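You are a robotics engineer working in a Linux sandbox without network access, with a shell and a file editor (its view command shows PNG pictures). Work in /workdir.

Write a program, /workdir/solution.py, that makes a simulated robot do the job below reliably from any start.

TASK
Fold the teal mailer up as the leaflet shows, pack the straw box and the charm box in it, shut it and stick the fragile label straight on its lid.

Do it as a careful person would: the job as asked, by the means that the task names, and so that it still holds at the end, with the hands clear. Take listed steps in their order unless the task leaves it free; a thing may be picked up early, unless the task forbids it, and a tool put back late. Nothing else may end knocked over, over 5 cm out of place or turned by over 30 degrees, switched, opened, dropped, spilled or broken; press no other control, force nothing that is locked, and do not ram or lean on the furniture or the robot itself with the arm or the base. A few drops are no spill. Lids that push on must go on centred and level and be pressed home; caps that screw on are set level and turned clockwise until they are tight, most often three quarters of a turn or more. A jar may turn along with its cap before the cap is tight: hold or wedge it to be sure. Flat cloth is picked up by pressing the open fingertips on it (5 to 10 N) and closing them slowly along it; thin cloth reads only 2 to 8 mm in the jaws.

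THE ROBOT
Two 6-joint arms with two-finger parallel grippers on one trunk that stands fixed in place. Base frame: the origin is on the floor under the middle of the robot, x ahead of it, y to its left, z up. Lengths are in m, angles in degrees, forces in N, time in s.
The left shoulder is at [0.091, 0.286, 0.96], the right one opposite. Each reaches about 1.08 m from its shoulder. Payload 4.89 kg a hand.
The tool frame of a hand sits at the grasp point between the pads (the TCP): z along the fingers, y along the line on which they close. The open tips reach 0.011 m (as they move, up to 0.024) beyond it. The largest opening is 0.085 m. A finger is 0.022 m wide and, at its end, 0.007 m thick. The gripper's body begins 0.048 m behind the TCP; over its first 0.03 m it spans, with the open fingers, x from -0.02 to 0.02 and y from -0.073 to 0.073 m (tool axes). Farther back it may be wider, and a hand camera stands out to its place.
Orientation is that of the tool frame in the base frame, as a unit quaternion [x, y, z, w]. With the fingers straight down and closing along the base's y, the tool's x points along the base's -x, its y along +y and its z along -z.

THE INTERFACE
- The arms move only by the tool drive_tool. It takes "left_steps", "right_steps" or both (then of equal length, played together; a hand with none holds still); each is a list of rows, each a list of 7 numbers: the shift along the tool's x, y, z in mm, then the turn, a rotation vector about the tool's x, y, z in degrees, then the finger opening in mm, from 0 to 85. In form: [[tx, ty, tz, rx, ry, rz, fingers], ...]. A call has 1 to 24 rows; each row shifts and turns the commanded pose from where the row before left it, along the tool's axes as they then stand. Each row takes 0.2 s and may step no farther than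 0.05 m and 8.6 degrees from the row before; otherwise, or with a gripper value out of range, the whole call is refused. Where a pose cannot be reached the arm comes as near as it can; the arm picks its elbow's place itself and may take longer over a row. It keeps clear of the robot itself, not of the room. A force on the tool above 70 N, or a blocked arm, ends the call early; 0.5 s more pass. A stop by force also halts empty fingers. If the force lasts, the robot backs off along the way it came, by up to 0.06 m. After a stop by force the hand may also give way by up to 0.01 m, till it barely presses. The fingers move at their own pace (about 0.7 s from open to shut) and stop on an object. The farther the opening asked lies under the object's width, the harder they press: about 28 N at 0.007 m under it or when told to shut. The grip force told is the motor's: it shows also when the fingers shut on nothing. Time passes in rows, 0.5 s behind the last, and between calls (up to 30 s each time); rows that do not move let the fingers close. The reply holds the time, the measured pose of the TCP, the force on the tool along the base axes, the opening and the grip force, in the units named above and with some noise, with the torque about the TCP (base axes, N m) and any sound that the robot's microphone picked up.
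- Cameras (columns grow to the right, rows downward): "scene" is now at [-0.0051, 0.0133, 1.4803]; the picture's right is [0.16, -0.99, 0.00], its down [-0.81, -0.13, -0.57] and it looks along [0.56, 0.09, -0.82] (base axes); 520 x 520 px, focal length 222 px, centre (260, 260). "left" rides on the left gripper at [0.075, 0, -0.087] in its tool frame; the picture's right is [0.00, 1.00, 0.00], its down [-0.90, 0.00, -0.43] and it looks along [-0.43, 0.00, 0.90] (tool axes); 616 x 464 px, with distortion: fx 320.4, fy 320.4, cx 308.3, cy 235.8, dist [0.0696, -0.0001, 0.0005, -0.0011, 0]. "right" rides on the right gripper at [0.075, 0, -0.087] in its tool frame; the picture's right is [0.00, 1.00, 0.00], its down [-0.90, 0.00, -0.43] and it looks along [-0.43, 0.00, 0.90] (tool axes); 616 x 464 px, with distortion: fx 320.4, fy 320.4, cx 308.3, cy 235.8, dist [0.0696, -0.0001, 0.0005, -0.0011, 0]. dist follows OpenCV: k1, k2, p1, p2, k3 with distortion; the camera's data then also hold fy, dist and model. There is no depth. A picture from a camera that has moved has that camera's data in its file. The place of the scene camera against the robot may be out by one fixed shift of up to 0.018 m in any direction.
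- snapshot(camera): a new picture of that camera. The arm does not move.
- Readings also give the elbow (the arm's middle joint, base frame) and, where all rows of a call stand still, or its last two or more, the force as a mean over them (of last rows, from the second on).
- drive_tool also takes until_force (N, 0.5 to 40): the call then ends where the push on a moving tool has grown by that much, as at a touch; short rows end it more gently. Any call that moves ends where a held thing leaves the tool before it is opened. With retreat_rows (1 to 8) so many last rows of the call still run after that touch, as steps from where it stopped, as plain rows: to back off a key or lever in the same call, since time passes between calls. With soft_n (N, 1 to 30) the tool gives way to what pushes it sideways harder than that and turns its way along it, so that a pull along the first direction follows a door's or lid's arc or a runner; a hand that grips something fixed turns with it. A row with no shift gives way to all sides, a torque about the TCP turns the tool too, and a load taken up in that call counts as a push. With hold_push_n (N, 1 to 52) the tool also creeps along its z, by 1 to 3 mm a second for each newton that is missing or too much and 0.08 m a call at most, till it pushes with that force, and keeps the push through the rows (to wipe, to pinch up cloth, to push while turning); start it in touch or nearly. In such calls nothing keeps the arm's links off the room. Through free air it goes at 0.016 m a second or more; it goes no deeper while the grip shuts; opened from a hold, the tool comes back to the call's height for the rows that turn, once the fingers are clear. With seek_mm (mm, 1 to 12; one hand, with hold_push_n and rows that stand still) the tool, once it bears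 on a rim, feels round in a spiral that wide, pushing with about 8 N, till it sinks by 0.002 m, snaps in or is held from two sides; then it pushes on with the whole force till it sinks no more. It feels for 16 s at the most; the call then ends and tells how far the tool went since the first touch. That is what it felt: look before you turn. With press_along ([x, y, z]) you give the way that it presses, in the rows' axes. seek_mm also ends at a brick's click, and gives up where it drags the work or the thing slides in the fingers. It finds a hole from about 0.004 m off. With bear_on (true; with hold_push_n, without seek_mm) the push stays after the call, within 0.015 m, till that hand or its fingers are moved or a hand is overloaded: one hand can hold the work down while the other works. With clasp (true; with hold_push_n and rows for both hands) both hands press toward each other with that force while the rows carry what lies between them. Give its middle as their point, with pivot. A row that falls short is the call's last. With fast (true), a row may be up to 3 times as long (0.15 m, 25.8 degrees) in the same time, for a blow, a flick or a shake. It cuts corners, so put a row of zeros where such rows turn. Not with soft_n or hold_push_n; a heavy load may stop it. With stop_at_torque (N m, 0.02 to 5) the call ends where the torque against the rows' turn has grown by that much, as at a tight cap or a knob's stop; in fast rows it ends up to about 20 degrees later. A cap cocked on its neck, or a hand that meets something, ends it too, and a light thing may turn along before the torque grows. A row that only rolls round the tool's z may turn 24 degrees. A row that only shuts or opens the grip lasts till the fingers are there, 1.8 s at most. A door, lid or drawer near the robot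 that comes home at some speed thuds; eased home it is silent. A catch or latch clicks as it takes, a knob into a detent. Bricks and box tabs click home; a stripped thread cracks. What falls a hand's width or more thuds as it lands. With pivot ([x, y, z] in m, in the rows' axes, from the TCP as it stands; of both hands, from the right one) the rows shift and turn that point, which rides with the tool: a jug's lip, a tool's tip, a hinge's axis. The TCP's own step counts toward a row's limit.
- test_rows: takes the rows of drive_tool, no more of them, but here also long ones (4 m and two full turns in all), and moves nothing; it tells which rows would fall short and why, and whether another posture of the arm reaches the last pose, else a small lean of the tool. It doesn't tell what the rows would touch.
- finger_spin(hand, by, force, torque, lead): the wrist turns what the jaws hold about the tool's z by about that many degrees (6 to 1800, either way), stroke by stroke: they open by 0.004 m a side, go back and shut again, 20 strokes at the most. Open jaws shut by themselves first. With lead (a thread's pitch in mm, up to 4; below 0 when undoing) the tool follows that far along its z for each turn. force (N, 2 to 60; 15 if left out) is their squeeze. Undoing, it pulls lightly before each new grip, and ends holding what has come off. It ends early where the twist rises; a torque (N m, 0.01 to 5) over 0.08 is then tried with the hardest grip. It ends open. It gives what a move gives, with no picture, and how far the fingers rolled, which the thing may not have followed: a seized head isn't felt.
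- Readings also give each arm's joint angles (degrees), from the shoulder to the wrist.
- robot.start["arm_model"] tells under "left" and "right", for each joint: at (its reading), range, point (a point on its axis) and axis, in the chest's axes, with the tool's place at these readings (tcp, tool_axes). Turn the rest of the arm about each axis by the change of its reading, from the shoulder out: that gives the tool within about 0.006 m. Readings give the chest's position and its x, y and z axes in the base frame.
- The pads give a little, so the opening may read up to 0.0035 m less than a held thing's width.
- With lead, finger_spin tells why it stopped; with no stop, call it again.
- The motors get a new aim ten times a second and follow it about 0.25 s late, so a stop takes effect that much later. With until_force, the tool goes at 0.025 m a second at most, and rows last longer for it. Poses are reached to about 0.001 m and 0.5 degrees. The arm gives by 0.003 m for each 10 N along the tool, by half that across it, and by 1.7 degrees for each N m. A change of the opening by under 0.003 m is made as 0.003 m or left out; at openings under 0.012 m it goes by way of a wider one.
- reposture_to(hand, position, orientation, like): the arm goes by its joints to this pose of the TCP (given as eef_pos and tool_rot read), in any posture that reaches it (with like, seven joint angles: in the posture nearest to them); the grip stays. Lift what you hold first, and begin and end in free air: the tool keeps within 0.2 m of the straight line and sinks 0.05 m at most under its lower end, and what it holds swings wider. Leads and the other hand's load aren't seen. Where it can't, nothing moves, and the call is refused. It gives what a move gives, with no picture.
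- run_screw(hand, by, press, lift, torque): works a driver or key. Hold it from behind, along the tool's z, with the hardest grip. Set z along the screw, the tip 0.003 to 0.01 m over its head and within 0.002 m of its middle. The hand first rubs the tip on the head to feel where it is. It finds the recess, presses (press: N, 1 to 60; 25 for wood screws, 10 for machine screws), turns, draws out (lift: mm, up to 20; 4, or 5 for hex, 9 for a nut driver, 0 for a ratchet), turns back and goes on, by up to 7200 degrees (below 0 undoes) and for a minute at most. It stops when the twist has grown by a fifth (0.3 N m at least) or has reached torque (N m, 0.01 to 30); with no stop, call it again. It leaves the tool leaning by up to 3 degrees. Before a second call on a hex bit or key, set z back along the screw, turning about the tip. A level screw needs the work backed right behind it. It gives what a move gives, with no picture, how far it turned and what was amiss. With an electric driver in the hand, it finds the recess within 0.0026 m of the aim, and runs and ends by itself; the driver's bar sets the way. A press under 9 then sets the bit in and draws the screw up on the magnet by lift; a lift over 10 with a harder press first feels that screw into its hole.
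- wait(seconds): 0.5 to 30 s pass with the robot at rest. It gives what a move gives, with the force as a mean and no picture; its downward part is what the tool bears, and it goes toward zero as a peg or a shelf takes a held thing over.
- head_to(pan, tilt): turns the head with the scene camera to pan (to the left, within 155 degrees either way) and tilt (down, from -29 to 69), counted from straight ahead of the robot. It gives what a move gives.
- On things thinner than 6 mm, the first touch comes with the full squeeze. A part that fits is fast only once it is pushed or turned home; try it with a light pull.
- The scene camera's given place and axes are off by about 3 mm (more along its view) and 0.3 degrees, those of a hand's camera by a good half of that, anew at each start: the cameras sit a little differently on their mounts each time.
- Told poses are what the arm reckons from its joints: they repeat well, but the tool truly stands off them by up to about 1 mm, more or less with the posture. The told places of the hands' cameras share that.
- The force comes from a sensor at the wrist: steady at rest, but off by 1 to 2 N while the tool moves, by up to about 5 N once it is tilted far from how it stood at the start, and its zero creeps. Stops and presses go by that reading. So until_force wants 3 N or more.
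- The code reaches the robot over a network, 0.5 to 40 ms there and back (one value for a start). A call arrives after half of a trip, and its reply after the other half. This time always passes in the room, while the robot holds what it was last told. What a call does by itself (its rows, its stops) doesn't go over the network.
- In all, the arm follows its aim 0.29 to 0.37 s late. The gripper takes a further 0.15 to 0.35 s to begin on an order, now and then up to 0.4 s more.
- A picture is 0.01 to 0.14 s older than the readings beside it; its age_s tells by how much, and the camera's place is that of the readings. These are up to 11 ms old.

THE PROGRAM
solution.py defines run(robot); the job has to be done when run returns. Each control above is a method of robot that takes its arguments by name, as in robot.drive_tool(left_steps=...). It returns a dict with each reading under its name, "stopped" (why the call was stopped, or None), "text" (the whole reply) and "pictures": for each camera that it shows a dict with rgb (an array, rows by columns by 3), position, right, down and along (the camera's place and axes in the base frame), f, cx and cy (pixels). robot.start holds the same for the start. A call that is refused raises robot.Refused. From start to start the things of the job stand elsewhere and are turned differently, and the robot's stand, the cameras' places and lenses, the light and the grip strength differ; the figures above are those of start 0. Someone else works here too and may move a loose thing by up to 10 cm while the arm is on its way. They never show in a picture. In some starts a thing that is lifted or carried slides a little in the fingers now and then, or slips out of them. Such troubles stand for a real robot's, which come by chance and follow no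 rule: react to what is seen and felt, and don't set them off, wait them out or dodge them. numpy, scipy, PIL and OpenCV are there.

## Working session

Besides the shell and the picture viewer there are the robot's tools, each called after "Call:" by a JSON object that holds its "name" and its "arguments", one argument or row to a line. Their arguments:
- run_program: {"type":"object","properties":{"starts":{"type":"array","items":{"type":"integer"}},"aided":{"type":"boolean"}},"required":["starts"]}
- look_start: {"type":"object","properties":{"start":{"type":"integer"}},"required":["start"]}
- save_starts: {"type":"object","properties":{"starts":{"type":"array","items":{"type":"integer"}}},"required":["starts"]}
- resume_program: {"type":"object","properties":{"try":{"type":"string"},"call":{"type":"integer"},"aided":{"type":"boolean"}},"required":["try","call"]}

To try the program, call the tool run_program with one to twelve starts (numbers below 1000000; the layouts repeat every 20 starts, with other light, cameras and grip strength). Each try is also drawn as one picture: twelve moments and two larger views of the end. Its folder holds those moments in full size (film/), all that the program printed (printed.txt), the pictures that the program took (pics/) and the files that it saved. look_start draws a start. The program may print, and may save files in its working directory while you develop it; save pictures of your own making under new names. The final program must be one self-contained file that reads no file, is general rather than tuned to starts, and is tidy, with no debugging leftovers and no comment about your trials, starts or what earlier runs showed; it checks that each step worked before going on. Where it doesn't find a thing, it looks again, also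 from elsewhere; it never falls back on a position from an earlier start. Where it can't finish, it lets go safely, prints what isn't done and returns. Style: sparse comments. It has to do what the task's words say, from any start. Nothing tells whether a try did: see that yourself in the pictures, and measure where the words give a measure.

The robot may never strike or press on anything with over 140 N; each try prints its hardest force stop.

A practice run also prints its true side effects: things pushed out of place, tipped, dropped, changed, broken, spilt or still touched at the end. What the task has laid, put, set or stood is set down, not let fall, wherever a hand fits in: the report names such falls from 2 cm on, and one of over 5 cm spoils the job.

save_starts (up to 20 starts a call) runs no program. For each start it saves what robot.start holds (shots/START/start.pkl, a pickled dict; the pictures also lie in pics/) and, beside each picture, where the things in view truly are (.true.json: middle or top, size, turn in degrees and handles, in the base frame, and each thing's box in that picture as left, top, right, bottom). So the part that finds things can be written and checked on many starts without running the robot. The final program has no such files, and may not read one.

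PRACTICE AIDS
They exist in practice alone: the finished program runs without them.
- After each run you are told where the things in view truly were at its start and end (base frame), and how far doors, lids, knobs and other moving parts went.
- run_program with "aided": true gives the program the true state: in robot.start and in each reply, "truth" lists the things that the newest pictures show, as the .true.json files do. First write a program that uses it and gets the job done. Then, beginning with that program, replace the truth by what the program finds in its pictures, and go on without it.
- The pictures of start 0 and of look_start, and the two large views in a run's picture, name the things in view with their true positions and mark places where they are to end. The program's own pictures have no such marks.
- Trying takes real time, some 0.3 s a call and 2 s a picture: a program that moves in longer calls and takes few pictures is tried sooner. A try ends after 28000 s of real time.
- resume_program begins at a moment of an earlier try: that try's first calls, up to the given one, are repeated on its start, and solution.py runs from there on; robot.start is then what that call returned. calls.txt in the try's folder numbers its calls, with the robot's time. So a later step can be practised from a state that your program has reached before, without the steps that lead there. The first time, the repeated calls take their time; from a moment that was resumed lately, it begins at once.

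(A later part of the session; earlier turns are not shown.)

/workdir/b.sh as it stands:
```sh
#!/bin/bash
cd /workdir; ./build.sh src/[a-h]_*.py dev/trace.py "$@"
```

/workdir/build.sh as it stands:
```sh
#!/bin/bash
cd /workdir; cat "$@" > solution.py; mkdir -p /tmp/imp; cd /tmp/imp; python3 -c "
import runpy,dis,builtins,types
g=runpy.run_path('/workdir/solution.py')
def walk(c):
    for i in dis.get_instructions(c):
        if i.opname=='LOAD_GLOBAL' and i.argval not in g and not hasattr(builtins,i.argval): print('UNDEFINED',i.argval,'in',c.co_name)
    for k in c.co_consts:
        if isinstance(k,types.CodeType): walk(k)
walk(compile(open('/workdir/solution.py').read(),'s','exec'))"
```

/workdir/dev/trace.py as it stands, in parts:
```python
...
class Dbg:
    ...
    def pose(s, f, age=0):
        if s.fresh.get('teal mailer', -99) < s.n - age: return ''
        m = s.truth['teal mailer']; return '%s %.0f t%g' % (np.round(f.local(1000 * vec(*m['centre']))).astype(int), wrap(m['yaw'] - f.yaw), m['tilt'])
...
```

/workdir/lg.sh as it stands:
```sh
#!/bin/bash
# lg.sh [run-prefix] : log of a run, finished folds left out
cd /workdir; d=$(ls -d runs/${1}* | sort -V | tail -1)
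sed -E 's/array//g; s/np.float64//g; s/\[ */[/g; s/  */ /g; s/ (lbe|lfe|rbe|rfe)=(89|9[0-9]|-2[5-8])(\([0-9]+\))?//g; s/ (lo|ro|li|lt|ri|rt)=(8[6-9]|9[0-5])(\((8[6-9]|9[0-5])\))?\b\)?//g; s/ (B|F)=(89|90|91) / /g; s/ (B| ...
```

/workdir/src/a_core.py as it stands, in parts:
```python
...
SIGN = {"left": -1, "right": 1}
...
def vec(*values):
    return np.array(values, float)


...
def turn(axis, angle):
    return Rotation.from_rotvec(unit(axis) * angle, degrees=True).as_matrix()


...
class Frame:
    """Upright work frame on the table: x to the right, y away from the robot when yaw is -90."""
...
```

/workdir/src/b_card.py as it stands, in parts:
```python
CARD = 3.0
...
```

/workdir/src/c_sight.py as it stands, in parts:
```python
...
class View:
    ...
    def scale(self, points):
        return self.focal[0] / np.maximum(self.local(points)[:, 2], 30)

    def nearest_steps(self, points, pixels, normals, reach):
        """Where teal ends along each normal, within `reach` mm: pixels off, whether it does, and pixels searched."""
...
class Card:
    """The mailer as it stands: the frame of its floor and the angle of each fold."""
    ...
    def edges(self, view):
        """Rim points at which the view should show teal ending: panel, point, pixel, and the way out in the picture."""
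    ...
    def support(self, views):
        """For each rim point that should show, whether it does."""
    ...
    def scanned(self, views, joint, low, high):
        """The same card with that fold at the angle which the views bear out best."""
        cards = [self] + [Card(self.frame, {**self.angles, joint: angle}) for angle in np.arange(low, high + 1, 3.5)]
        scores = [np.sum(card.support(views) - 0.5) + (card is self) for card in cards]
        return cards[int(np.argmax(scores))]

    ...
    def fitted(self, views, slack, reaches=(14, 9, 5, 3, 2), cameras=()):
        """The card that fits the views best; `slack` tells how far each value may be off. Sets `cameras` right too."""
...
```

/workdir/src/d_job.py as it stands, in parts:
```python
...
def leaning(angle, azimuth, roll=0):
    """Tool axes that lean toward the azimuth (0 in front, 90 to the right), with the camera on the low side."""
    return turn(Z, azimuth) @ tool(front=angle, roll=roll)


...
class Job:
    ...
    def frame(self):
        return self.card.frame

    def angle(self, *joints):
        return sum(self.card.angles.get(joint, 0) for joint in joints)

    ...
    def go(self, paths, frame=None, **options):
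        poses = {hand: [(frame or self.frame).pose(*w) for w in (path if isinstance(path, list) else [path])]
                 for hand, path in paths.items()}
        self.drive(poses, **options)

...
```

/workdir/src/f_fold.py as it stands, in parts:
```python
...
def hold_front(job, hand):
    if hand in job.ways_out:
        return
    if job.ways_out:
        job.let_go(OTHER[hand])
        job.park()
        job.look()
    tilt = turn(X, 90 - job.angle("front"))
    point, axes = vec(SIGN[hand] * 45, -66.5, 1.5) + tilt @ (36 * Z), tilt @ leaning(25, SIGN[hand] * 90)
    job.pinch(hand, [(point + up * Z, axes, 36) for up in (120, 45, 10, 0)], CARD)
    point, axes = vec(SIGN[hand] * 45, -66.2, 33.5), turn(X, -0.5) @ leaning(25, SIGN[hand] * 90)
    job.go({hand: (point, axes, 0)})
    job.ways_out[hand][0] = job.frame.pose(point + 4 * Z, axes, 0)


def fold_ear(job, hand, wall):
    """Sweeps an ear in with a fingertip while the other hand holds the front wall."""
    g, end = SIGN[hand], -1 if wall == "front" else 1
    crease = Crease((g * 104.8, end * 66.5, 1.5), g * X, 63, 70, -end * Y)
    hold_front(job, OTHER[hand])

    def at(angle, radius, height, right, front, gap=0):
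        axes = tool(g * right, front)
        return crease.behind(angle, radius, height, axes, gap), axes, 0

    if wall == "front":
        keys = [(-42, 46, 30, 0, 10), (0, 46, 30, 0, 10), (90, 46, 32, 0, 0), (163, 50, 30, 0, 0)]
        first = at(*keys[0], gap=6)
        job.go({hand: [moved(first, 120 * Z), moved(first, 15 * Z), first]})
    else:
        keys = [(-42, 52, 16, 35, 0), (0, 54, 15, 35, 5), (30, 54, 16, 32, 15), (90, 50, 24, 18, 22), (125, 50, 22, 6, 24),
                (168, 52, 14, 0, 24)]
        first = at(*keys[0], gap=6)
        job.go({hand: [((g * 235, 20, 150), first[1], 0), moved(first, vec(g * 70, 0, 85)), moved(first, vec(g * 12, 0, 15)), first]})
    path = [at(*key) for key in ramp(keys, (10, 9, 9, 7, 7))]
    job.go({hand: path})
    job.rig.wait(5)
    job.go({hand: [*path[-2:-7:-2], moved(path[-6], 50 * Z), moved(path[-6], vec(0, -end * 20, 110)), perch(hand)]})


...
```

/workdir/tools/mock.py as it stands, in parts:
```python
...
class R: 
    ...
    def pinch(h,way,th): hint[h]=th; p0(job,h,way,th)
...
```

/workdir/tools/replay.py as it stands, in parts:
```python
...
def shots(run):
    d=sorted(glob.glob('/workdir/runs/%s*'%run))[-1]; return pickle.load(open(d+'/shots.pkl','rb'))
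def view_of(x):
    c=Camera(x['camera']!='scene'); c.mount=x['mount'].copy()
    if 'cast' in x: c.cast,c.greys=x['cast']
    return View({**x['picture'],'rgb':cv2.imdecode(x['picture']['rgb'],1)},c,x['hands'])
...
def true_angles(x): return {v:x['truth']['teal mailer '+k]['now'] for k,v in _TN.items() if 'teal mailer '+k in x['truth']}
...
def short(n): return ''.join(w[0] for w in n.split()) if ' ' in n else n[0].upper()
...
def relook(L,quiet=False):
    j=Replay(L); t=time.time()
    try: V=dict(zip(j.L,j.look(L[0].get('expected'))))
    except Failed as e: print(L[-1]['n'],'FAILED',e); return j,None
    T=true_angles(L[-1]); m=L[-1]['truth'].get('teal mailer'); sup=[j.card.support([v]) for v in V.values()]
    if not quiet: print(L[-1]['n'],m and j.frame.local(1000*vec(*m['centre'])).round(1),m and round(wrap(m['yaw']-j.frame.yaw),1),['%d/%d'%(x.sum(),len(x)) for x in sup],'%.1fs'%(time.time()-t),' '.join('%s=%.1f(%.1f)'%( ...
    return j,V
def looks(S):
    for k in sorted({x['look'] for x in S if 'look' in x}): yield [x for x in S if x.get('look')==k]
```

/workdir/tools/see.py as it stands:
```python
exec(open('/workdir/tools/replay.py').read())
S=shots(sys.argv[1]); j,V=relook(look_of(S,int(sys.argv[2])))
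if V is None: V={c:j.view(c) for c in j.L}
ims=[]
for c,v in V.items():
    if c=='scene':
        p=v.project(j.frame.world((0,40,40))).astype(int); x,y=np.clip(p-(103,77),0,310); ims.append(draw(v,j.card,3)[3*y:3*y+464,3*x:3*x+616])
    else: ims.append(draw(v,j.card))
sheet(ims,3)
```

View /workdir/view/a.png

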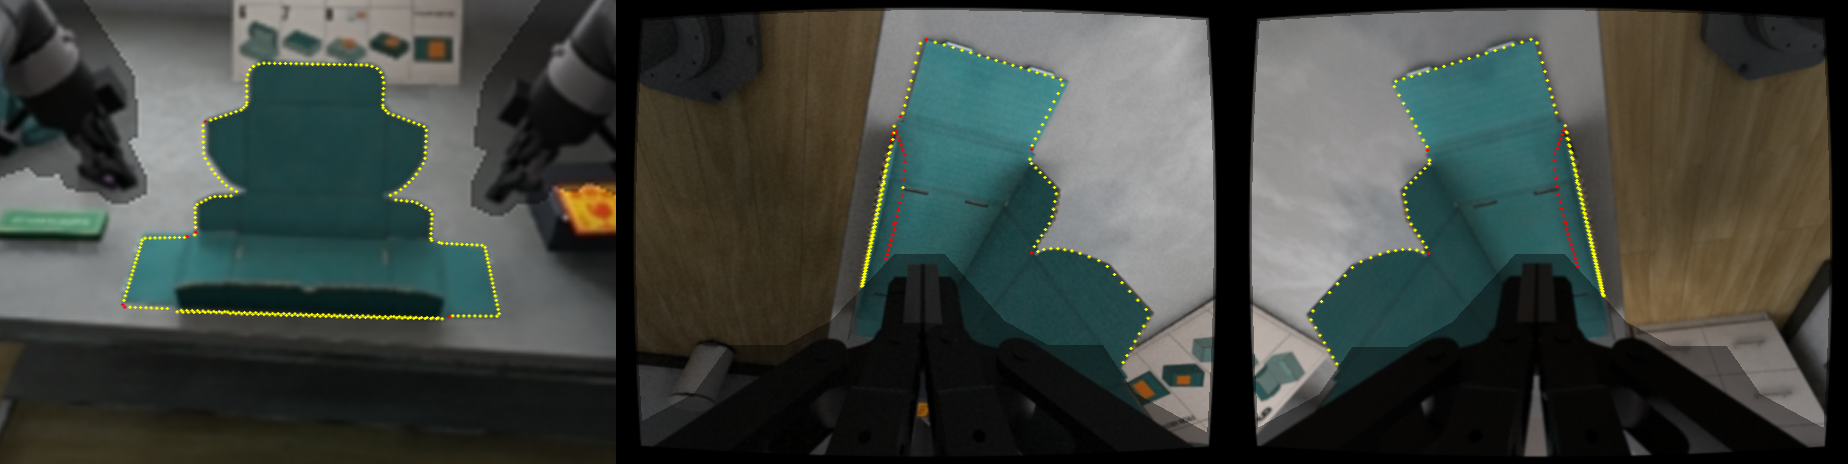

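```bash
cd /workdir && cat > tools/score.py <<'E'
exec(open('/workdir/tools/replay.py').read())
import os
TH=float(sys.argv[1])
def scanned(self, views, joint, low, high):
    cards = [self] + [Card(self.frame, {**self.angles, joint: angle}) for angle in np.arange(low, high + 1, 3.5)]
    scores = [np.sum(card.support(views) - TH) + (card is self) for card in cards]
    return cards[int(np.argmax(scores))]
Card.scanned=scanned
n=0
for r in sys.argv[2:]:
    for L in looks(shots(r)):
        e=L[0].get('expected')
        if not e: continue
        if L[0]['angles'].get('front',0)>100: continue
        j,V=relook(L,True); T=true_angles(L[-1]); n+=1
        bad=['%s=%.0f(%.0f)'%(short(k),j.angle(k),T[k]) for k in e if k in T and abs(j.angle(k)-T[k])>4 and 'inner' not in k]
        if bad: print(r,L[-1]['n'],*bad)
print(n)
E
R="058 062_start6 062_start11 065 066 067_start0 067_start18 068"; (python3 tools/score.py 0.5 $R > /tmp/a; python3 tools/score.py 0.85 $R > /tmp/c) & python3 tools/score.py 0.75 $R > /tmp/b; wait; tail -n 30 /tmp/a /tmp/b /tmp/c
```

```text
==> /tmp/a <==
058 280 rw=95(100)
058 317 L=91(82) T=89(96)
062_start6 89 lbe=-28(-57)
062_start11 104 lbe=-26(-57)
062_start11 115 rfe=90(95)
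062_start11 138 lfe=90(95)
065 267 T=50(67)
065 275 T=50(68)
065 283 T=50(69)
068 73 F=105(82)
55

==> /tmp/b <==
058 317 L=91(82) T=89(96)
062_start6 89 lbe=-28(-57)
062_start11 104 lbe=-26(-57)
062_start11 115 rfe=90(95)
062_start11 138 lfe=90(95)
55

==> /tmp/c <==
058 199 lt=37(93)
058 317 L=91(82) T=89(96)
062_start6 89 lbe=-28(-57)
062_start11 104 lbe=-26(-57)
062_start11 115 rfe=90(95)
062_start11 138 lfe=90(95)
55
```

```bash
cd /workdir && python3 - <<'E'
p='src/c_sight.py'; s=open(p).read()
s=s.replace("card.support(views) - 0.5)","card.support(views) - 0.75)")
open(p,'w').write(s)
p='src/f_fold.py'; s=open(p).read()
old=s[s.index('    tilt = turn(X, 90 - job.angle("front"))'):s.index('def fold_ear(')]
new='''
    def at(tilt, height, opening):
        rot = turn(X, tilt)
        return vec(SIGN[hand] * 45, -66.5, 1.5) + rot @ (height * Z), rot @ leaning(25, SIGN[hand] * 90), opening

    job.pinch(hand, [at(np.clip(90 - job.angle("front"), 0, 14), height, 44) for height in (150, 80, 46, 36)], CARD)
    job.go({hand: at(-1, 32, 0)}, twist=4)
    job.ways_out[hand] = [job.frame.pose(*at(0, *key)) for key in ((36, 0), (36, 36), (46, 36), (80, 36), (150, 36))]


'''
s=s.replace(old,new)
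s=s.replace('keys = [(-42, 46, 30, 0, 10), (0, 46, 30, 0, 10), (90','keys = [(-15, 46, 30, 0, 10), (0, 46, 30, 0, 10), (90')
open(p,'w').write(s)
E
./b.sh dev/resume.py
```

```text
(no output)
```

Call:
{"name": "resume_program", "arguments": {
  "try": "067_start17",
  "call": 59,
  "aided": true
}}

```text
start 17: the program ran to its end; ended at 309 s after 85 calls; force stops 0; side effects: order box front is still touched; picture: runs/069_start17/film.png
truly, at the start (base frame, m): teal mailer middle [0.769, -0.003, 0.741], turned -23.0 degrees; straw box middle [0.727, 0.433, 0.749], turned -87.0 degrees; teal mailer inside top [0.771, 0.0, 0.743], turned -23.0 degrees; charm box middle [0.849, 0.391, 0.75], turned -115.0 degrees; fragile label middle [0.756, -0.328, 0.815], turned -83.0 degrees; teal mailer left lid wing middle [0.736, 0.226, 0.741], turned to 0.0 degrees (shut 90.0, open 0.0); teal mailer left front ear middle [0.607, -0.04, 0.741], turned to -0.0 degrees (shut 90.0, open 0.0); teal mailer left back ear middle [0.684, 0.14, 0.741], turned to 0.0 degrees (shut 90.0, open 0.0); teal mailer left inner wall middle [0.574, 0.08, 0.741], turned to -0.0 degrees (shut 90.0, open 0.0); teal mailer front wall middle [0.73, -0.094, 0.741], turned to 0.0 degrees (shut 90.0, open 0.0); teal mailer left wall top middle [0.607, 0.067, 0.741], turned to 0.0 degrees (shut 90.0, open 0.0); teal mailer left outer wall middle [0.64, 0.052, 0.741], turned to -0.0 degrees (shut 90.0, open 0.0); label feeder middle [0.793, -0.324, 0.777], turned -83.0 degrees; teal mailer lid middle [0.847, 0.177, 0.741], turned to 0.0 degrees (shut 90.0, open 0.0); teal mailer right front ear middle [0.855, -0.146, 0.741], turned to -0.0 degrees (shut 90.0, open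 0.0); teal mailer tuck flap middle [0.884, 0.264, 0.741], turned to -0.0 degrees (shut 90.0, open 0.0)
truly, at the end (base frame, m): teal mailer middle [0.671, 0.056, 0.741], turned -87.0 degrees; straw box middle [0.727, 0.433, 0.749], turned -87.0 degrees; teal mailer inside top [0.675, 0.056, 0.743], turned -87.0 degrees; fragile label middle [0.756, -0.328, 0.815], turned -83.0 degrees; teal mailer front wall middle [0.605, 0.052, 0.774], turned to 91.0 degrees (shut 90.0, open 0.0); teal mailer right front ear middle [0.64, -0.048, 0.772], turned to 95.5 degrees (shut 90.0, open 0.0); teal mailer right back ear middle [0.716, -0.043, 0.776], turned to 97.8 degrees (shut 90.0, open 0.0); teal mailer right outer wall middle [0.678, -0.085, 0.742], turned to 0.1 degrees (shut 90.0, open 0.0); teal mailer back wall middle [0.741, 0.059, 0.774], turned to 83.7 degrees (shut 90.0, open 0.0); teal mailer right wall top middle [0.68, -0.121, 0.742], turned to -0.2 degrees (shut 90.0, open 0.0); teal mailer left front ear middle [0.63, 0.155, 0.772], turned to 97.6 degrees (shut 90.0, open 0.0); teal mailer lid middle [0.751, 0.06, 0.871], turned to 0.7 degrees (shut 90.0, open 0.0); teal mailer right lid wing middle [0.757, -0.062, 0.872], turned to 0.1 degrees (shut 90.0, open 0.0); teal mailer right inner wall middle [0.681, -0.156, 0.742], turned to 0.2 degrees (shut 90.0, open 0.0); teal mailer left lid wing middle [0.745, 0.181, 0.872], turned to -0.1 degrees (shut 90.0, open 0.0); teal mailer left outer wall middle [0.664, 0.196, 0.742], turned to 0.0 degrees (shut 90.0, open 0.0)
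truly, parts that move: teal mailer left lid wing turns from 90 (shut) to 0 (open) degrees: 0 at the start, -0.1 to 0 on the way, -0.1 at the end; teal mailer left front ear turns from 90 (shut) to 0 (open) degrees: -0 at the start, -10.7 to 165.4 on the way, 97.6 at the end; teal mailer left back ear turns from 90 (shut) to 0 (open) degrees: 0 at the start, -58.5 to 0 on the way, -27.1 at the end; teal mailer left inner wall turns from 90 (shut) to 0 (open) degrees: -0 at the start, -0 to -0 on the way, -0 at the end; teal mailer front wall turns from 90 (shut) to 0 (open) degrees: 0 at the start, 0 to 140.1 on the way, 91 at the end; teal mailer left wall top turns from 90 (shut) to 0 (open) degrees: 0 at the start, 0 to 0 on the way, 0 at the end; teal mailer left outer wall turns from 90 (shut) to 0 (open) degrees: -0 at the start, -0 to 0.1 on the way, 0 at the end; teal mailer lid turns from 90 (shut) to 0 (open) degrees: 0 at the start, -1.5 to 4.5 on the way, 0.7 at the end
FAILED the left front ear is not folded (it did not stay) at call 144
```

```bash
cd /workdir && ./lg.sh 069 | cut -c1-180 | grep -E "LOOK|pinch|hold_front|let_go" ; python3 tools/see.py 069 144
```

```text
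#69 let_go:668 | l[9 27 148][0 1 0] w0 r[205 -54 199][0 0 0] w0 | [0 0 1] B=66 F=82
#73 LOOK fold_to:1348 moved [0.1 0.1] 0.2 err [0 0 1] sup ['279/286', '106/107', '108/109'] 1.8s | B=69(66) F=83 lw=-2
#85 let_go:668 | l[-204 -53 200][-1 1 0] w0 r[220 0 144][0 0 -1] w75 | [0 -4 1] 1 t0
#89 LOOK fold_to:1348 moved [-0.1 -3.8] 1.1 err [0 0 1] sup ['286/300', '117/119', '120/122'] 1.6s | B=95 F=80 lw=-2(-0) L=-2
#90 pinch:660 | l[-46 -75 47][0 1 0] w44 r[204 -54 200][0 0 -1] w0 | [0 0 1] B=92 F=78
#91 pinch:661 | l[-46 -73 37][0 1 0] w44 r[204 -54 200][0 0 -1] w0 | [0 0 1] B=92 F=78
#92 pinch:663 | l[-46 -72 37][-1 -1 9] w3 r[204 -54 200][0 0 -1] w0 | [0 1 2] F=80
#93 hold_front:940 | l[-46 -65 37][0 0 10] w3 r[204 -54 200][0 0 -1] w0 | [0 1 1]
#100 LOOK fold_to:1348 moved [0.4 3.1] -0.7 err [0 -3 1] 1 t0 sup ['223/229', '7/7', '99/102'] 1.4s | B=94(91) F=89(91)(-27) rfe=-4(96) rw=-2(0)
#107 LOOK fold_to:1348 moved [0. -1.3] 0.2 err [0 -1 1] 1 t0 sup ['213/219', '1/1', '105/119'] 1.4s | B=94(91) F=90(-27) rw=-2(0)
#114 LOOK fold_to:1348 moved [0.4 -0.5] -0.1 err [-1 -1 1] sup ['228/231', '1/1', '99/114'] 1.3s | B=87(85)
#115 let_go:668 | l[-46 -68 152][0 1 0] w36 r[205 -53 199][0 0 -1] w0 | [-1 -2 1] 1 t0 B=84 F=82
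#119 LOOK hold_front:933 moved [-0.7 -1.3] 0.4 err [0 0 1] sup ['293/300', '118/119', '114/116'] 0.7s | B=86(84) F=84(82)
#120 pinch:660 | l[-204 -52 201][0 1 0] w0 r[45 -72 47][0 0 0] w44 | [0 0 1] B=84 F=82
#121 pinch:661 | l[-204 -52 201][0 1 0] w0 r[45 -71 37][0 0 0] w44 | [0 0 1] B=84 F=82
#122 pinch:663 | l[-204 -52 201][0 0 0] w0 r[45 -70 36][0 -1 6] w3 | [0 1 1] B=84 F=84
#123 hold_front:940 | l[-204 -52 201][0 0 0] w0 r[45 -66 36][0 -2 7] w3 | [0 1 1] B=84
#130 LOOK fold_to:1348 moved [0.7 1.1] 0.1 err [-1 0 1] sup ['219/226', '116/117', '16/18'] 1.2s | B=86(84) F=85(91) lfe=-1(96)
#137 LOOK fold_to:1348 moved [-0.3 -0. ] 0.1 err [0 0 1] sup ['219/225', '112/117', '16/18'] 1.4s | B=86(84) F=85(91) lfe=-1(98)
#144 LOOK fold_to:1348 moved [0.1 0.1] 0.0 err [0 -1 1] sup ['219/225', '115/117', '16/18'] 1.3s | B=86(84) F=85(91) lfe=-1(98) lw=-2
144 [-0.5 -0.5  1. ] 0.1 ['219/225', '115/117', '16/18'] 1.8s F=85.3(91.0) B=85.9(83.7) L=-1.2(0.7) lw=-1.5(-0.1) lfe=-1.1(97.6) rfe=89.2(95.5) rbe=96.5(97.8)
```

View /workdir/view/a.png

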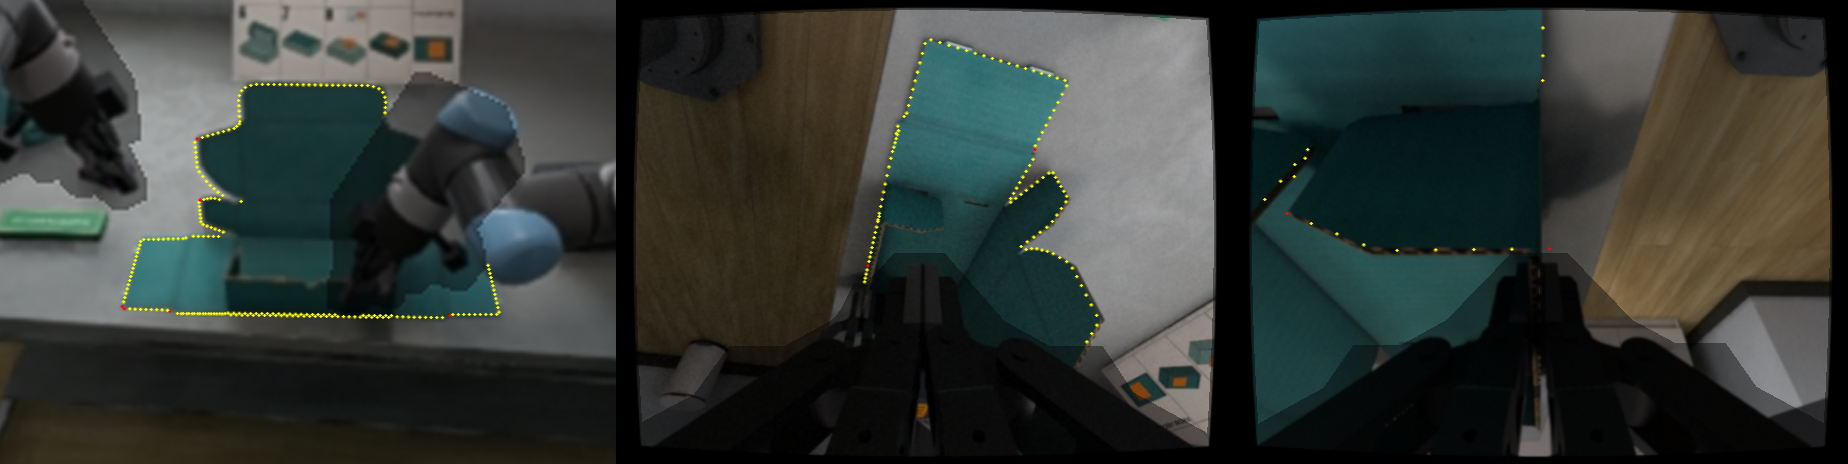

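```bash
cd /workdir && cat > tools/score.py <<'E'
exec(open('/workdir/tools/replay.py').read())
def cells(card,views):
    hit=miss=0
    for view in views:
        _, points, pixels, normals = card.edges(view)
        if len(pixels):
            shown=view.nearest_steps(points, pixels, normals, 2)[1]
            c=np.floor(pixels/(9*view.scale(card.frame.origin[None]))).astype(int)
            hit+=len(np.unique(c[shown],axis=0)); miss+=len(np.unique(c[~shown],axis=0))
    return hit,miss
def raw(card,views):
    s=card.support(views); return s.sum(),(~s).sum()
def dens(card,views):
    hit=miss=0
    for view in views:
        _, points, pixels, normals = card.edges(view)
        if len(pixels):
            shown=view.nearest_steps(points, pixels, normals, 2)[1]
            d=np.linalg.norm(pixels[:,None]-pixels,axis=2)/(7*view.scale(points))[:,None]
            w=1/np.maximum(1-d,0).sum(1); hit+=w@shown; miss+=w@~shown
    return hit,miss
for r in sys.argv[1:]:
    for L in looks(shots(r)):
        e=L[0].get('expected')
        if not e: continue
        T=true_angles(L[-1]); m=L[-1]['truth']['teal mailer']; V=[view_of(x) for x in L[:3]]
        k=list(e)[0]
        if k not in T or 'inner' in k: continue
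        A={**L[0]['angles'],**{j:v[0] for j,v in e.items()},**{j:v for j,v in T.items() if j in ('front','back',k)}}
        c=Card(Frame(*L[0]['frame']),A).fitted(V,{j:4 for j in A if abs(A[j])>6})
        an=np.arange(e[k][1],e[k][2]+1,3.5); cs=[Card(c.frame,{**c.angles,k:a}) for a in an]; near=abs(an-T[k])<12; out=''
        for f in (raw,cells,dens):
            hm=np.array([f(x,V) for x in cs]); h0=f(c,V)
            for w in (1,2,3):
                s=hm[:,0]-w*hm[:,1]; out+=' %4.0f'%(max(s[near].max(),h0[0]-w*h0[1])-s[~near].max())
            out+=' (%4.0f) |'%an[~near][s[~near].argmax()]
        print(r[:12].ljust(12),L[-1]['n'],short(k),'%.0f'%T[k],out,flush=True)
E
python3 tools/score.py 062_start6 062_start11 068 > /tmp/a & python3 tools/score.py 069 065 066 058 > /tmp/b; wait; cat /tmp/a /tmp/b
```

```text
062_start6   50 B 25   106  154  202 (  38) |   78  119  160 (  38) |   92  133  175 (  38) |
062_start6   60 B 67   161  253  345 (  52) |  158  248  338 (  52) |  143  227  311 (  52) |
062_start6   74 F 91    93  155  214 (  77) |   78  119  160 ( 105) |   65  101  136 ( 105) |
062_start6   89 B 92   231  339  447 ( 104) |  196  284  372 ( 104) |  187  269  350 ( 104) |
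062_start6   100 rfe 95     0    3    6 (  -6) |    8   11   14 (  -6) |    6    7    9 (  -6) |
062_start6   107 rbe 97    21   28   35 ( 112) |   16   23   30 ( 112) |   17   25   32 ( 112) |
062_start6   123 lfe 96    -1    1    3 (  -6) |    7    9   11 (  -6) |    5    6    7 (  -6) |
062_start6   130 lbe 97    19   25   31 ( 112) |   15   21   27 ( 112) |   16   22   28 ( 112) |
062_start11  49 B 25   183  273  363 (  38) |  150  228  306 (  38) |  168  250  333 (  38) |
062_start11  59 B 67   149  235  310 (  80) |  142  227  305 (  80) |  134  215  294 (  80) |
062_start11  75 F 73    24   27   30 (  88) |   14   12   10 (  88) |   10    8    7 (  88) |
062_start11  89 F 92    42   90  138 ( 105) |   65  101  137 ( 105) |   56   85  115 ( 105) |
062_start11  104 B 92   235  354  467 ( 104) |  205  300  395 ( 104) |  195  281  367 ( 104) |
062_start11  115 rfe 95     3    7   11 ( -10) |    8   11   14 ( -10) |    5    7    8 ( -10) |
062_start11  122 rbe 97    10   19   28 ( 109) |   15   24   32 ( 109) |   14   22   31 ( 109) |
062_start11  138 lfe 95     4    8   12 (  -6) |    8   11   14 (  -6) |    7   10   12 (  -6) |
062_start11  145 lbe 96    17   25   32 ( 120) |   15   23   31 ( 109) |   13   20   28 (  84) |
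068          73 F 82   -12   38   88 ( 105) |   38   80  122 ( 105) |   23   55   87 ( 105) |
068          89 B 109    28   43   58 (  94) |   28   44   60 (  94) |   22   35   49 (  94) |
068          101 rfe -1    35   50   65 (  14) |   25   40   55 (  14) |   20   32   43 (  14) |
068          113 rfe -1    29   37   45 (  25) |   22   31   40 (  25) |   18   26   34 (  25) |
068          125 rfe -1    25   31   37 (  25) |   20   27   34 (  25) |   17   25   33 (  25) |
069          73 F 82   -14   33   80 ( 105) |   35   75  115 ( 105) |   21   52   82 ( 105) |
069          89 B 108    -1   -1   -1 (  94) |   -2   -2   -2 (  94) |   -1   -1   -1 (  94) |
069          100 rfe 96     2    6   10 (  -6) |    5    8   11 (  -6) |    7    9   11 (  -6) |
069          107 rfe 96     1    4    7 (  -6) |    3    6    9 (  -6) |    6    7    9 (  -6) |
069          114 rbe 98    21   29   37 ( 120) |   18   25   32 ( 112) |   17   24   31 ( 112) |
069          130 lfe 96     8   13   18 (  -6) |   10   15   20 (  -6) |    9   12   15 (  -6) |
069          137 lfe 98     5    9   13 (  -6) |   10   14   18 (  -6) |    9   11   13 (  -6) |
069          144 lfe 98     4    7   10 (  -6) |    8   12   15 (  -6) |    7    9   11 (  -6) |
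065          247 rw 99    26   27   28 ( 112) |   11   12   13 ( 112) |   11   12   13 ( 112) |
065          259 lw 100    18   20   22 ( 119) |    6    8   10 ( 119) |    5    7    9 ( 119) |
065          267 T 67    -1   -1   -1 (  49) |    0    1    1 (  49) |   -1   -1   -1 (  49) |
065          275 T 68    -1   -1   -1 (  49) |   -1   -2   -2 (  49) |   -1   -1   -1 (  49) |
065          283 T 69    -2   -2   -2 (  49) |    2    1    1 (  49) |   -1   -1   -1 (  49) |
066          268 T 67    24   36   48 (  49) |   25   31   36 (  32) |   19   22   25 (  32) |
058          101 rfe 96     4    8   12 (  -6) |    6   10   14 (  -6) |    7    9   11 (  -6) |
058          108 rbe 96    17   24   31 ( 120) |   16   22   28 ( 109) |   15   22   28 ( 109) |
058          124 lfe 94     3    6    9 (  -6) |    5    7    9 (  -6) |    7    8    9 (  -6) |
058          131 lbe 97    11   16   21 ( 109) |   10   15   20 ( 109) |   10   15   20 ( 109) |Traceback (most recent call last):
  File "/workdir/tools/score.py", line 35, in <module>
    s=hm[:,0]-w*hm[:,1]; out+=' %4.0f'%(max(s[near].max(),h0[0]-w*h0[1])-s[~near].max())
                                                                         ~~~~~~~~~~~~^^
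    return umr_maximum(a, axis, None, out, keepdims, initial, where)
ValueError: zero-size array to reduction operation maximum which has no identity
```

```bash
cd /workdir && ls && wc -l src/*.py && cat src/a_core.py src/b_card.py
```

```text
__pycache__
b.sh
build.sh
dev
last.sh
lg.sh
pics
rs.sh
runs
shots
solution.py
src
start0
tools
v.sh
view
  161 src/a_core.py
   64 src/b_card.py
  321 src/c_sight.py
  155 src/d_job.py
  132 src/e_place.py
  344 src/f_fold.py
  167 src/g_pack.py
  107 src/h_main.py
 1451 total
"""Folds the teal mailer, packs both boxes, shuts it and labels it. Lengths are in mm, angles in degrees."""
import re

import cv2
import numpy as np
from scipy import ndimage
from scipy.optimize import least_squares
from scipy.spatial.transform import Rotation

HANDS = ("left", "right")
SIGN = {"left": -1, "right": 1}
OTHER = {"left": "right", "right": "left"}
X, Y, Z = np.eye(3)


class Failed(Exception):
    pass


def vec(*values):
    return np.array(values, float)


def unit(v):
    return np.asarray(v, float) / np.linalg.norm(v)


def sin(angle):
    return np.sin(np.radians(angle))


def cos(angle):
    return np.cos(np.radians(angle))


def wrap(angle, period=360):
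    return (angle + period / 2) % period - period / 2


def turn(axis, angle):
    return Rotation.from_rotvec(unit(axis) * angle, degrees=True).as_matrix()


def tool(right=0, front=0, roll=0):
    """Tool axes in a work frame: fingers down, camera in front, then rolled, and leaning right and to the front."""
    upright = np.column_stack([-Y, -X, -Z])
    lean = Rotation.from_rotvec([front, right, 0], degrees=True).as_matrix()
    return lean @ turn(Z, roll) @ upright


def tip_length(opening):
    """How far the fingertips reach beyond the TCP."""
    return np.sqrt(57.5 ** 2 - (opening / 2 - 5.7) ** 2) - 33


class Frame:
    """Upright work frame on the table: x to the right, y away from the robot when yaw is -90."""

    def __init__(self, origin, yaw):
        self.origin = np.array(origin, float)
        self.yaw = float(yaw)
        self.axes = turn(Z, yaw)

    def world(self, point):
        return self.origin + np.asarray(point, float) @ self.axes.T

    def local(self, point):
        return (np.asarray(point, float) - self.origin) @ self.axes

    def pose(self, point, axes, opening=0, contact=(0, 0, 0)):
        """Hand pose that puts `contact` (tool axes, from between the fingertips) on `point`."""
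        rot = self.axes @ axes
        return self.world(point) - rot @ (vec(*contact) + tip_length(opening) * Z), rot, opening


class Rig:
    """Keeps the commanded poses and turns waypoints into rows."""

    def __init__(self, robot):
        self.robot = robot
        self.reply = robot.start
        self.short = False
        self.clicks = 0
        self.aim = {h: (*self.pose(h), min(85.0, self.opening(h))) for h in HANDS}

    def pose(self, hand):
        return 1000 * vec(*self.reply[hand + "_eef_pos"]), Rotation.from_quat(self.reply[hand + "_tool_rot"]).as_matrix()

    def opening(self, hand):
        return 1000 * self.reply[hand + "_gripper_width"]

    def force(self, hand):
        return vec(*self.reply[hand + "_ft_force"])

    def tip(self, hand):
        place, rot = self.pose(hand)
        return place + rot[:, 2] * tip_length(self.opening(hand))

    def _note(self, reply):
        self.reply = reply
        self.clicks += sum(line.count("click") for line in reply["text"].splitlines() if line.startswith("heard"))

    def wait(self, seconds=0.5):
        self._note(self.robot.wait(seconds=seconds))

    def picture(self, camera):
        return self.robot.snapshot(camera=camera)["pictures"][camera]

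    def _steps(self, paths, step, twist):
        steps = {h: [self.aim[h]] for h in paths}
        for legs in zip(*paths.values()):
            spans, count = {}, 1
            for hand, (place, rot, opening) in zip(paths, legs):
                start, start_rot, _ = steps[hand][-1]
                swing = Rotation.from_matrix(start_rot.T @ rot).as_rotvec()
                spans[hand] = start, start_rot, place - start, swing, opening
                count = max(count, np.linalg.norm(place - start) / step, np.degrees(np.linalg.norm(swing)) / twist)
            count = int(np.ceil(count - 1e-6))
            for hand, (start, start_rot, shift, swing, opening) in spans.items():
                for part in np.arange(1, count + 1) / count:
                    rot = start_rot @ Rotation.from_rotvec(swing * part).as_matrix()
                    steps[hand].append((start + shift * part, rot, opening))
        return steps

    @staticmethod
    def _rows(steps):
        return [[*map(float, ra.T @ (pb - pa)), *map(float, Rotation.from_matrix(ra.T @ rb).as_rotvec(degrees=True)),
                 float(opening)] for (pa, ra, _), (pb, rb, opening) in zip(steps, steps[1:])]

    def move(self, paths, step=40, twist=8, carrying=False, **options):
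        """Drives each hand through its pose or list of poses; tells whether the way was gone to its end."""
        paths = {h: p if isinstance(p, list) else [p] for h, p in paths.items()}
        steps = self._steps(paths, step, twist)
        count = len(next(iter(steps.values()))) - 1
        for first in range(0, count, 24):
            part = {h: s[first:first + 25] for h, s in steps.items()}
            self._note(self.robot.drive_tool(**{h + "_steps": self._rows(s) for h, s in part.items()}, **options))
            self.aim.update({h: s[-1] for h, s in part.items()})
            stopped, meant = self.reply["stopped"], dict(self.aim)
            short = [h for h in paths if h + " hand out of reach" in self.reply["text"]]
            self.settle(*(HANDS if stopped else paths if "hold_push_n" in options else short))
            self.short = bool(short)
            if stopped and "held thing left" in stopped and not carrying and not short:
                # card that gives way between the jaws reads like a lost load
                done = min(count, first + int(re.search(r"row (\d+)", stopped).group(1)))
                rest = {h: steps[h][done:] if h in steps else [meant[h]] * (count + 1 - done) for h in HANDS}
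                return self.move(rest, step, twist, **options)
            if stopped or short:
                return False
        return True

    def settle(self, *hands):
        for hand in hands:
            self.aim[hand] = (*self.pose(hand), self.aim[hand][2])

    def shifted(self, hand, shift, opening=None):
        place, rot, now = self.aim[hand]
        return place + shift, rot, now if opening is None else opening

    def grip(self, hand, opening):
        self.move({hand: self.shifted(hand, 0 * Z, opening)})
CARD = 3.0
FINGER = np.array([(x, y * half, -back) for back, half in [(0, 3.8), *((b, 7.5) for b in range(2, 40))]
                   for x in (-11, 11) for y in (-1, 1)])


def mirrored(outline):
    return [*outline, *((-x, y) for x, y in reversed(outline))]


def blank():
    """Panels of the flat mailer: parent, a point on the crease, the way the panel lies from it, and its outline."""
    panels = {"floor": (None, (0, 0), Y, mirrored([(108.3, -66.5), (108.3, 66.5)])),
              "front": ("floor", (0, -66.5), -Y, mirrored([(11, -131.5), (104.8, -131.5), (104.8, -66.5)])),
              "back": ("floor", (0, 66.5), Y, mirrored([(104.8, 66.5), (104.8, 131.5)])),
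              "lid": ("back", (0, 131.5), Y, mirrored([(97.3, 131.5), (97.3, 261.2)])),
              "tuck": ("lid", (0, 261.2), Y, mirrored([(93, 261.2), (93, 300), (87, 314), (73, 320)]))}
    for side in HANDS:
        g = SIGN[side]
        flaps = {"outer": ("floor", 108.3, [(108.3, -68), (173.3, -68), (173.3, 68), (108.3, 68)]),
                 "top": (side + " outer", 173.3, [(173.3, -68), (180, -68), (180, 68), (173.3, 68)]),
                 "inner": (side + " top", 180, [(180, -63), (243.5, -61), (243.5, 61), (180, 63)]),
                 "wing": ("lid", 97.3, [(97.3, 133), (112, 137), (126, 147), (141, 164), (154, 187), (154, 235),
                                        (97.3, 255.5)])}
        for wall, end in (("front", -1), ("back", 1)):
            ear = [(104.8, 69), (168, 69), (168, 113), (143, 127), (104.8, 130)]
            flaps[wall + " ear"] = (wall, 104.8, [(x, end * y) for x, y in ear])
        for name, (parent, crease, outline) in flaps.items():
            panels[side + " " + name] = (parent, (g * crease, 0), g * X, [(g * x, y) for x, y in outline])
    return panels


PANELS = blank()


def spread(angles):
    """For each panel, the turn and shift that take its flat points (z from mid-card) into the mailer's frame."""
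    placed = {None: (np.eye(3), CARD / 2 * Z)}
    for name, (parent, crease, out, _) in PANELS.items():
        rot, shift = placed[parent]
        fold, pivot = turn(np.cross(out, Z), angles.get(name, 0)), vec(*crease, 0)
        placed[name] = rot @ fold, shift + rot @ (pivot - fold @ pivot)
    return placed


class Crease:
    """A fold line and the panel beyond it, which lies along `out` when flat and folds toward `up`."""

    def __init__(self, base, out, reach, half, up=Z):
        self.base, self.out, self.up, self.reach, self.half = vec(*base), out, up, reach, half
        self.along = np.cross(up, out)
        self.along *= np.sign(self.along @ (1, 1, 9))

    def axes(self, angle):
        return np.array([self.out * cos(angle) + self.up * sin(angle), self.along,
                         self.up * cos(angle) - self.out * sin(angle)])

    def behind(self, angle, radius, offset, axes, gap=0):
        """Where the shut fingertips stand when they touch the panel's outer face at that fold angle."""
        panel = self.axes(angle)
        points = FINGER @ axes.T @ panel.T + (radius, offset, 0)
        under = (points[:, 0] <= self.reach) & (np.abs(points[:, 1]) <= self.half)
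        height = points[under, 2].max() if under.any() else 0
        return self.base + vec(radius, offset, -CARD / 2 - gap - height) @ panel
```

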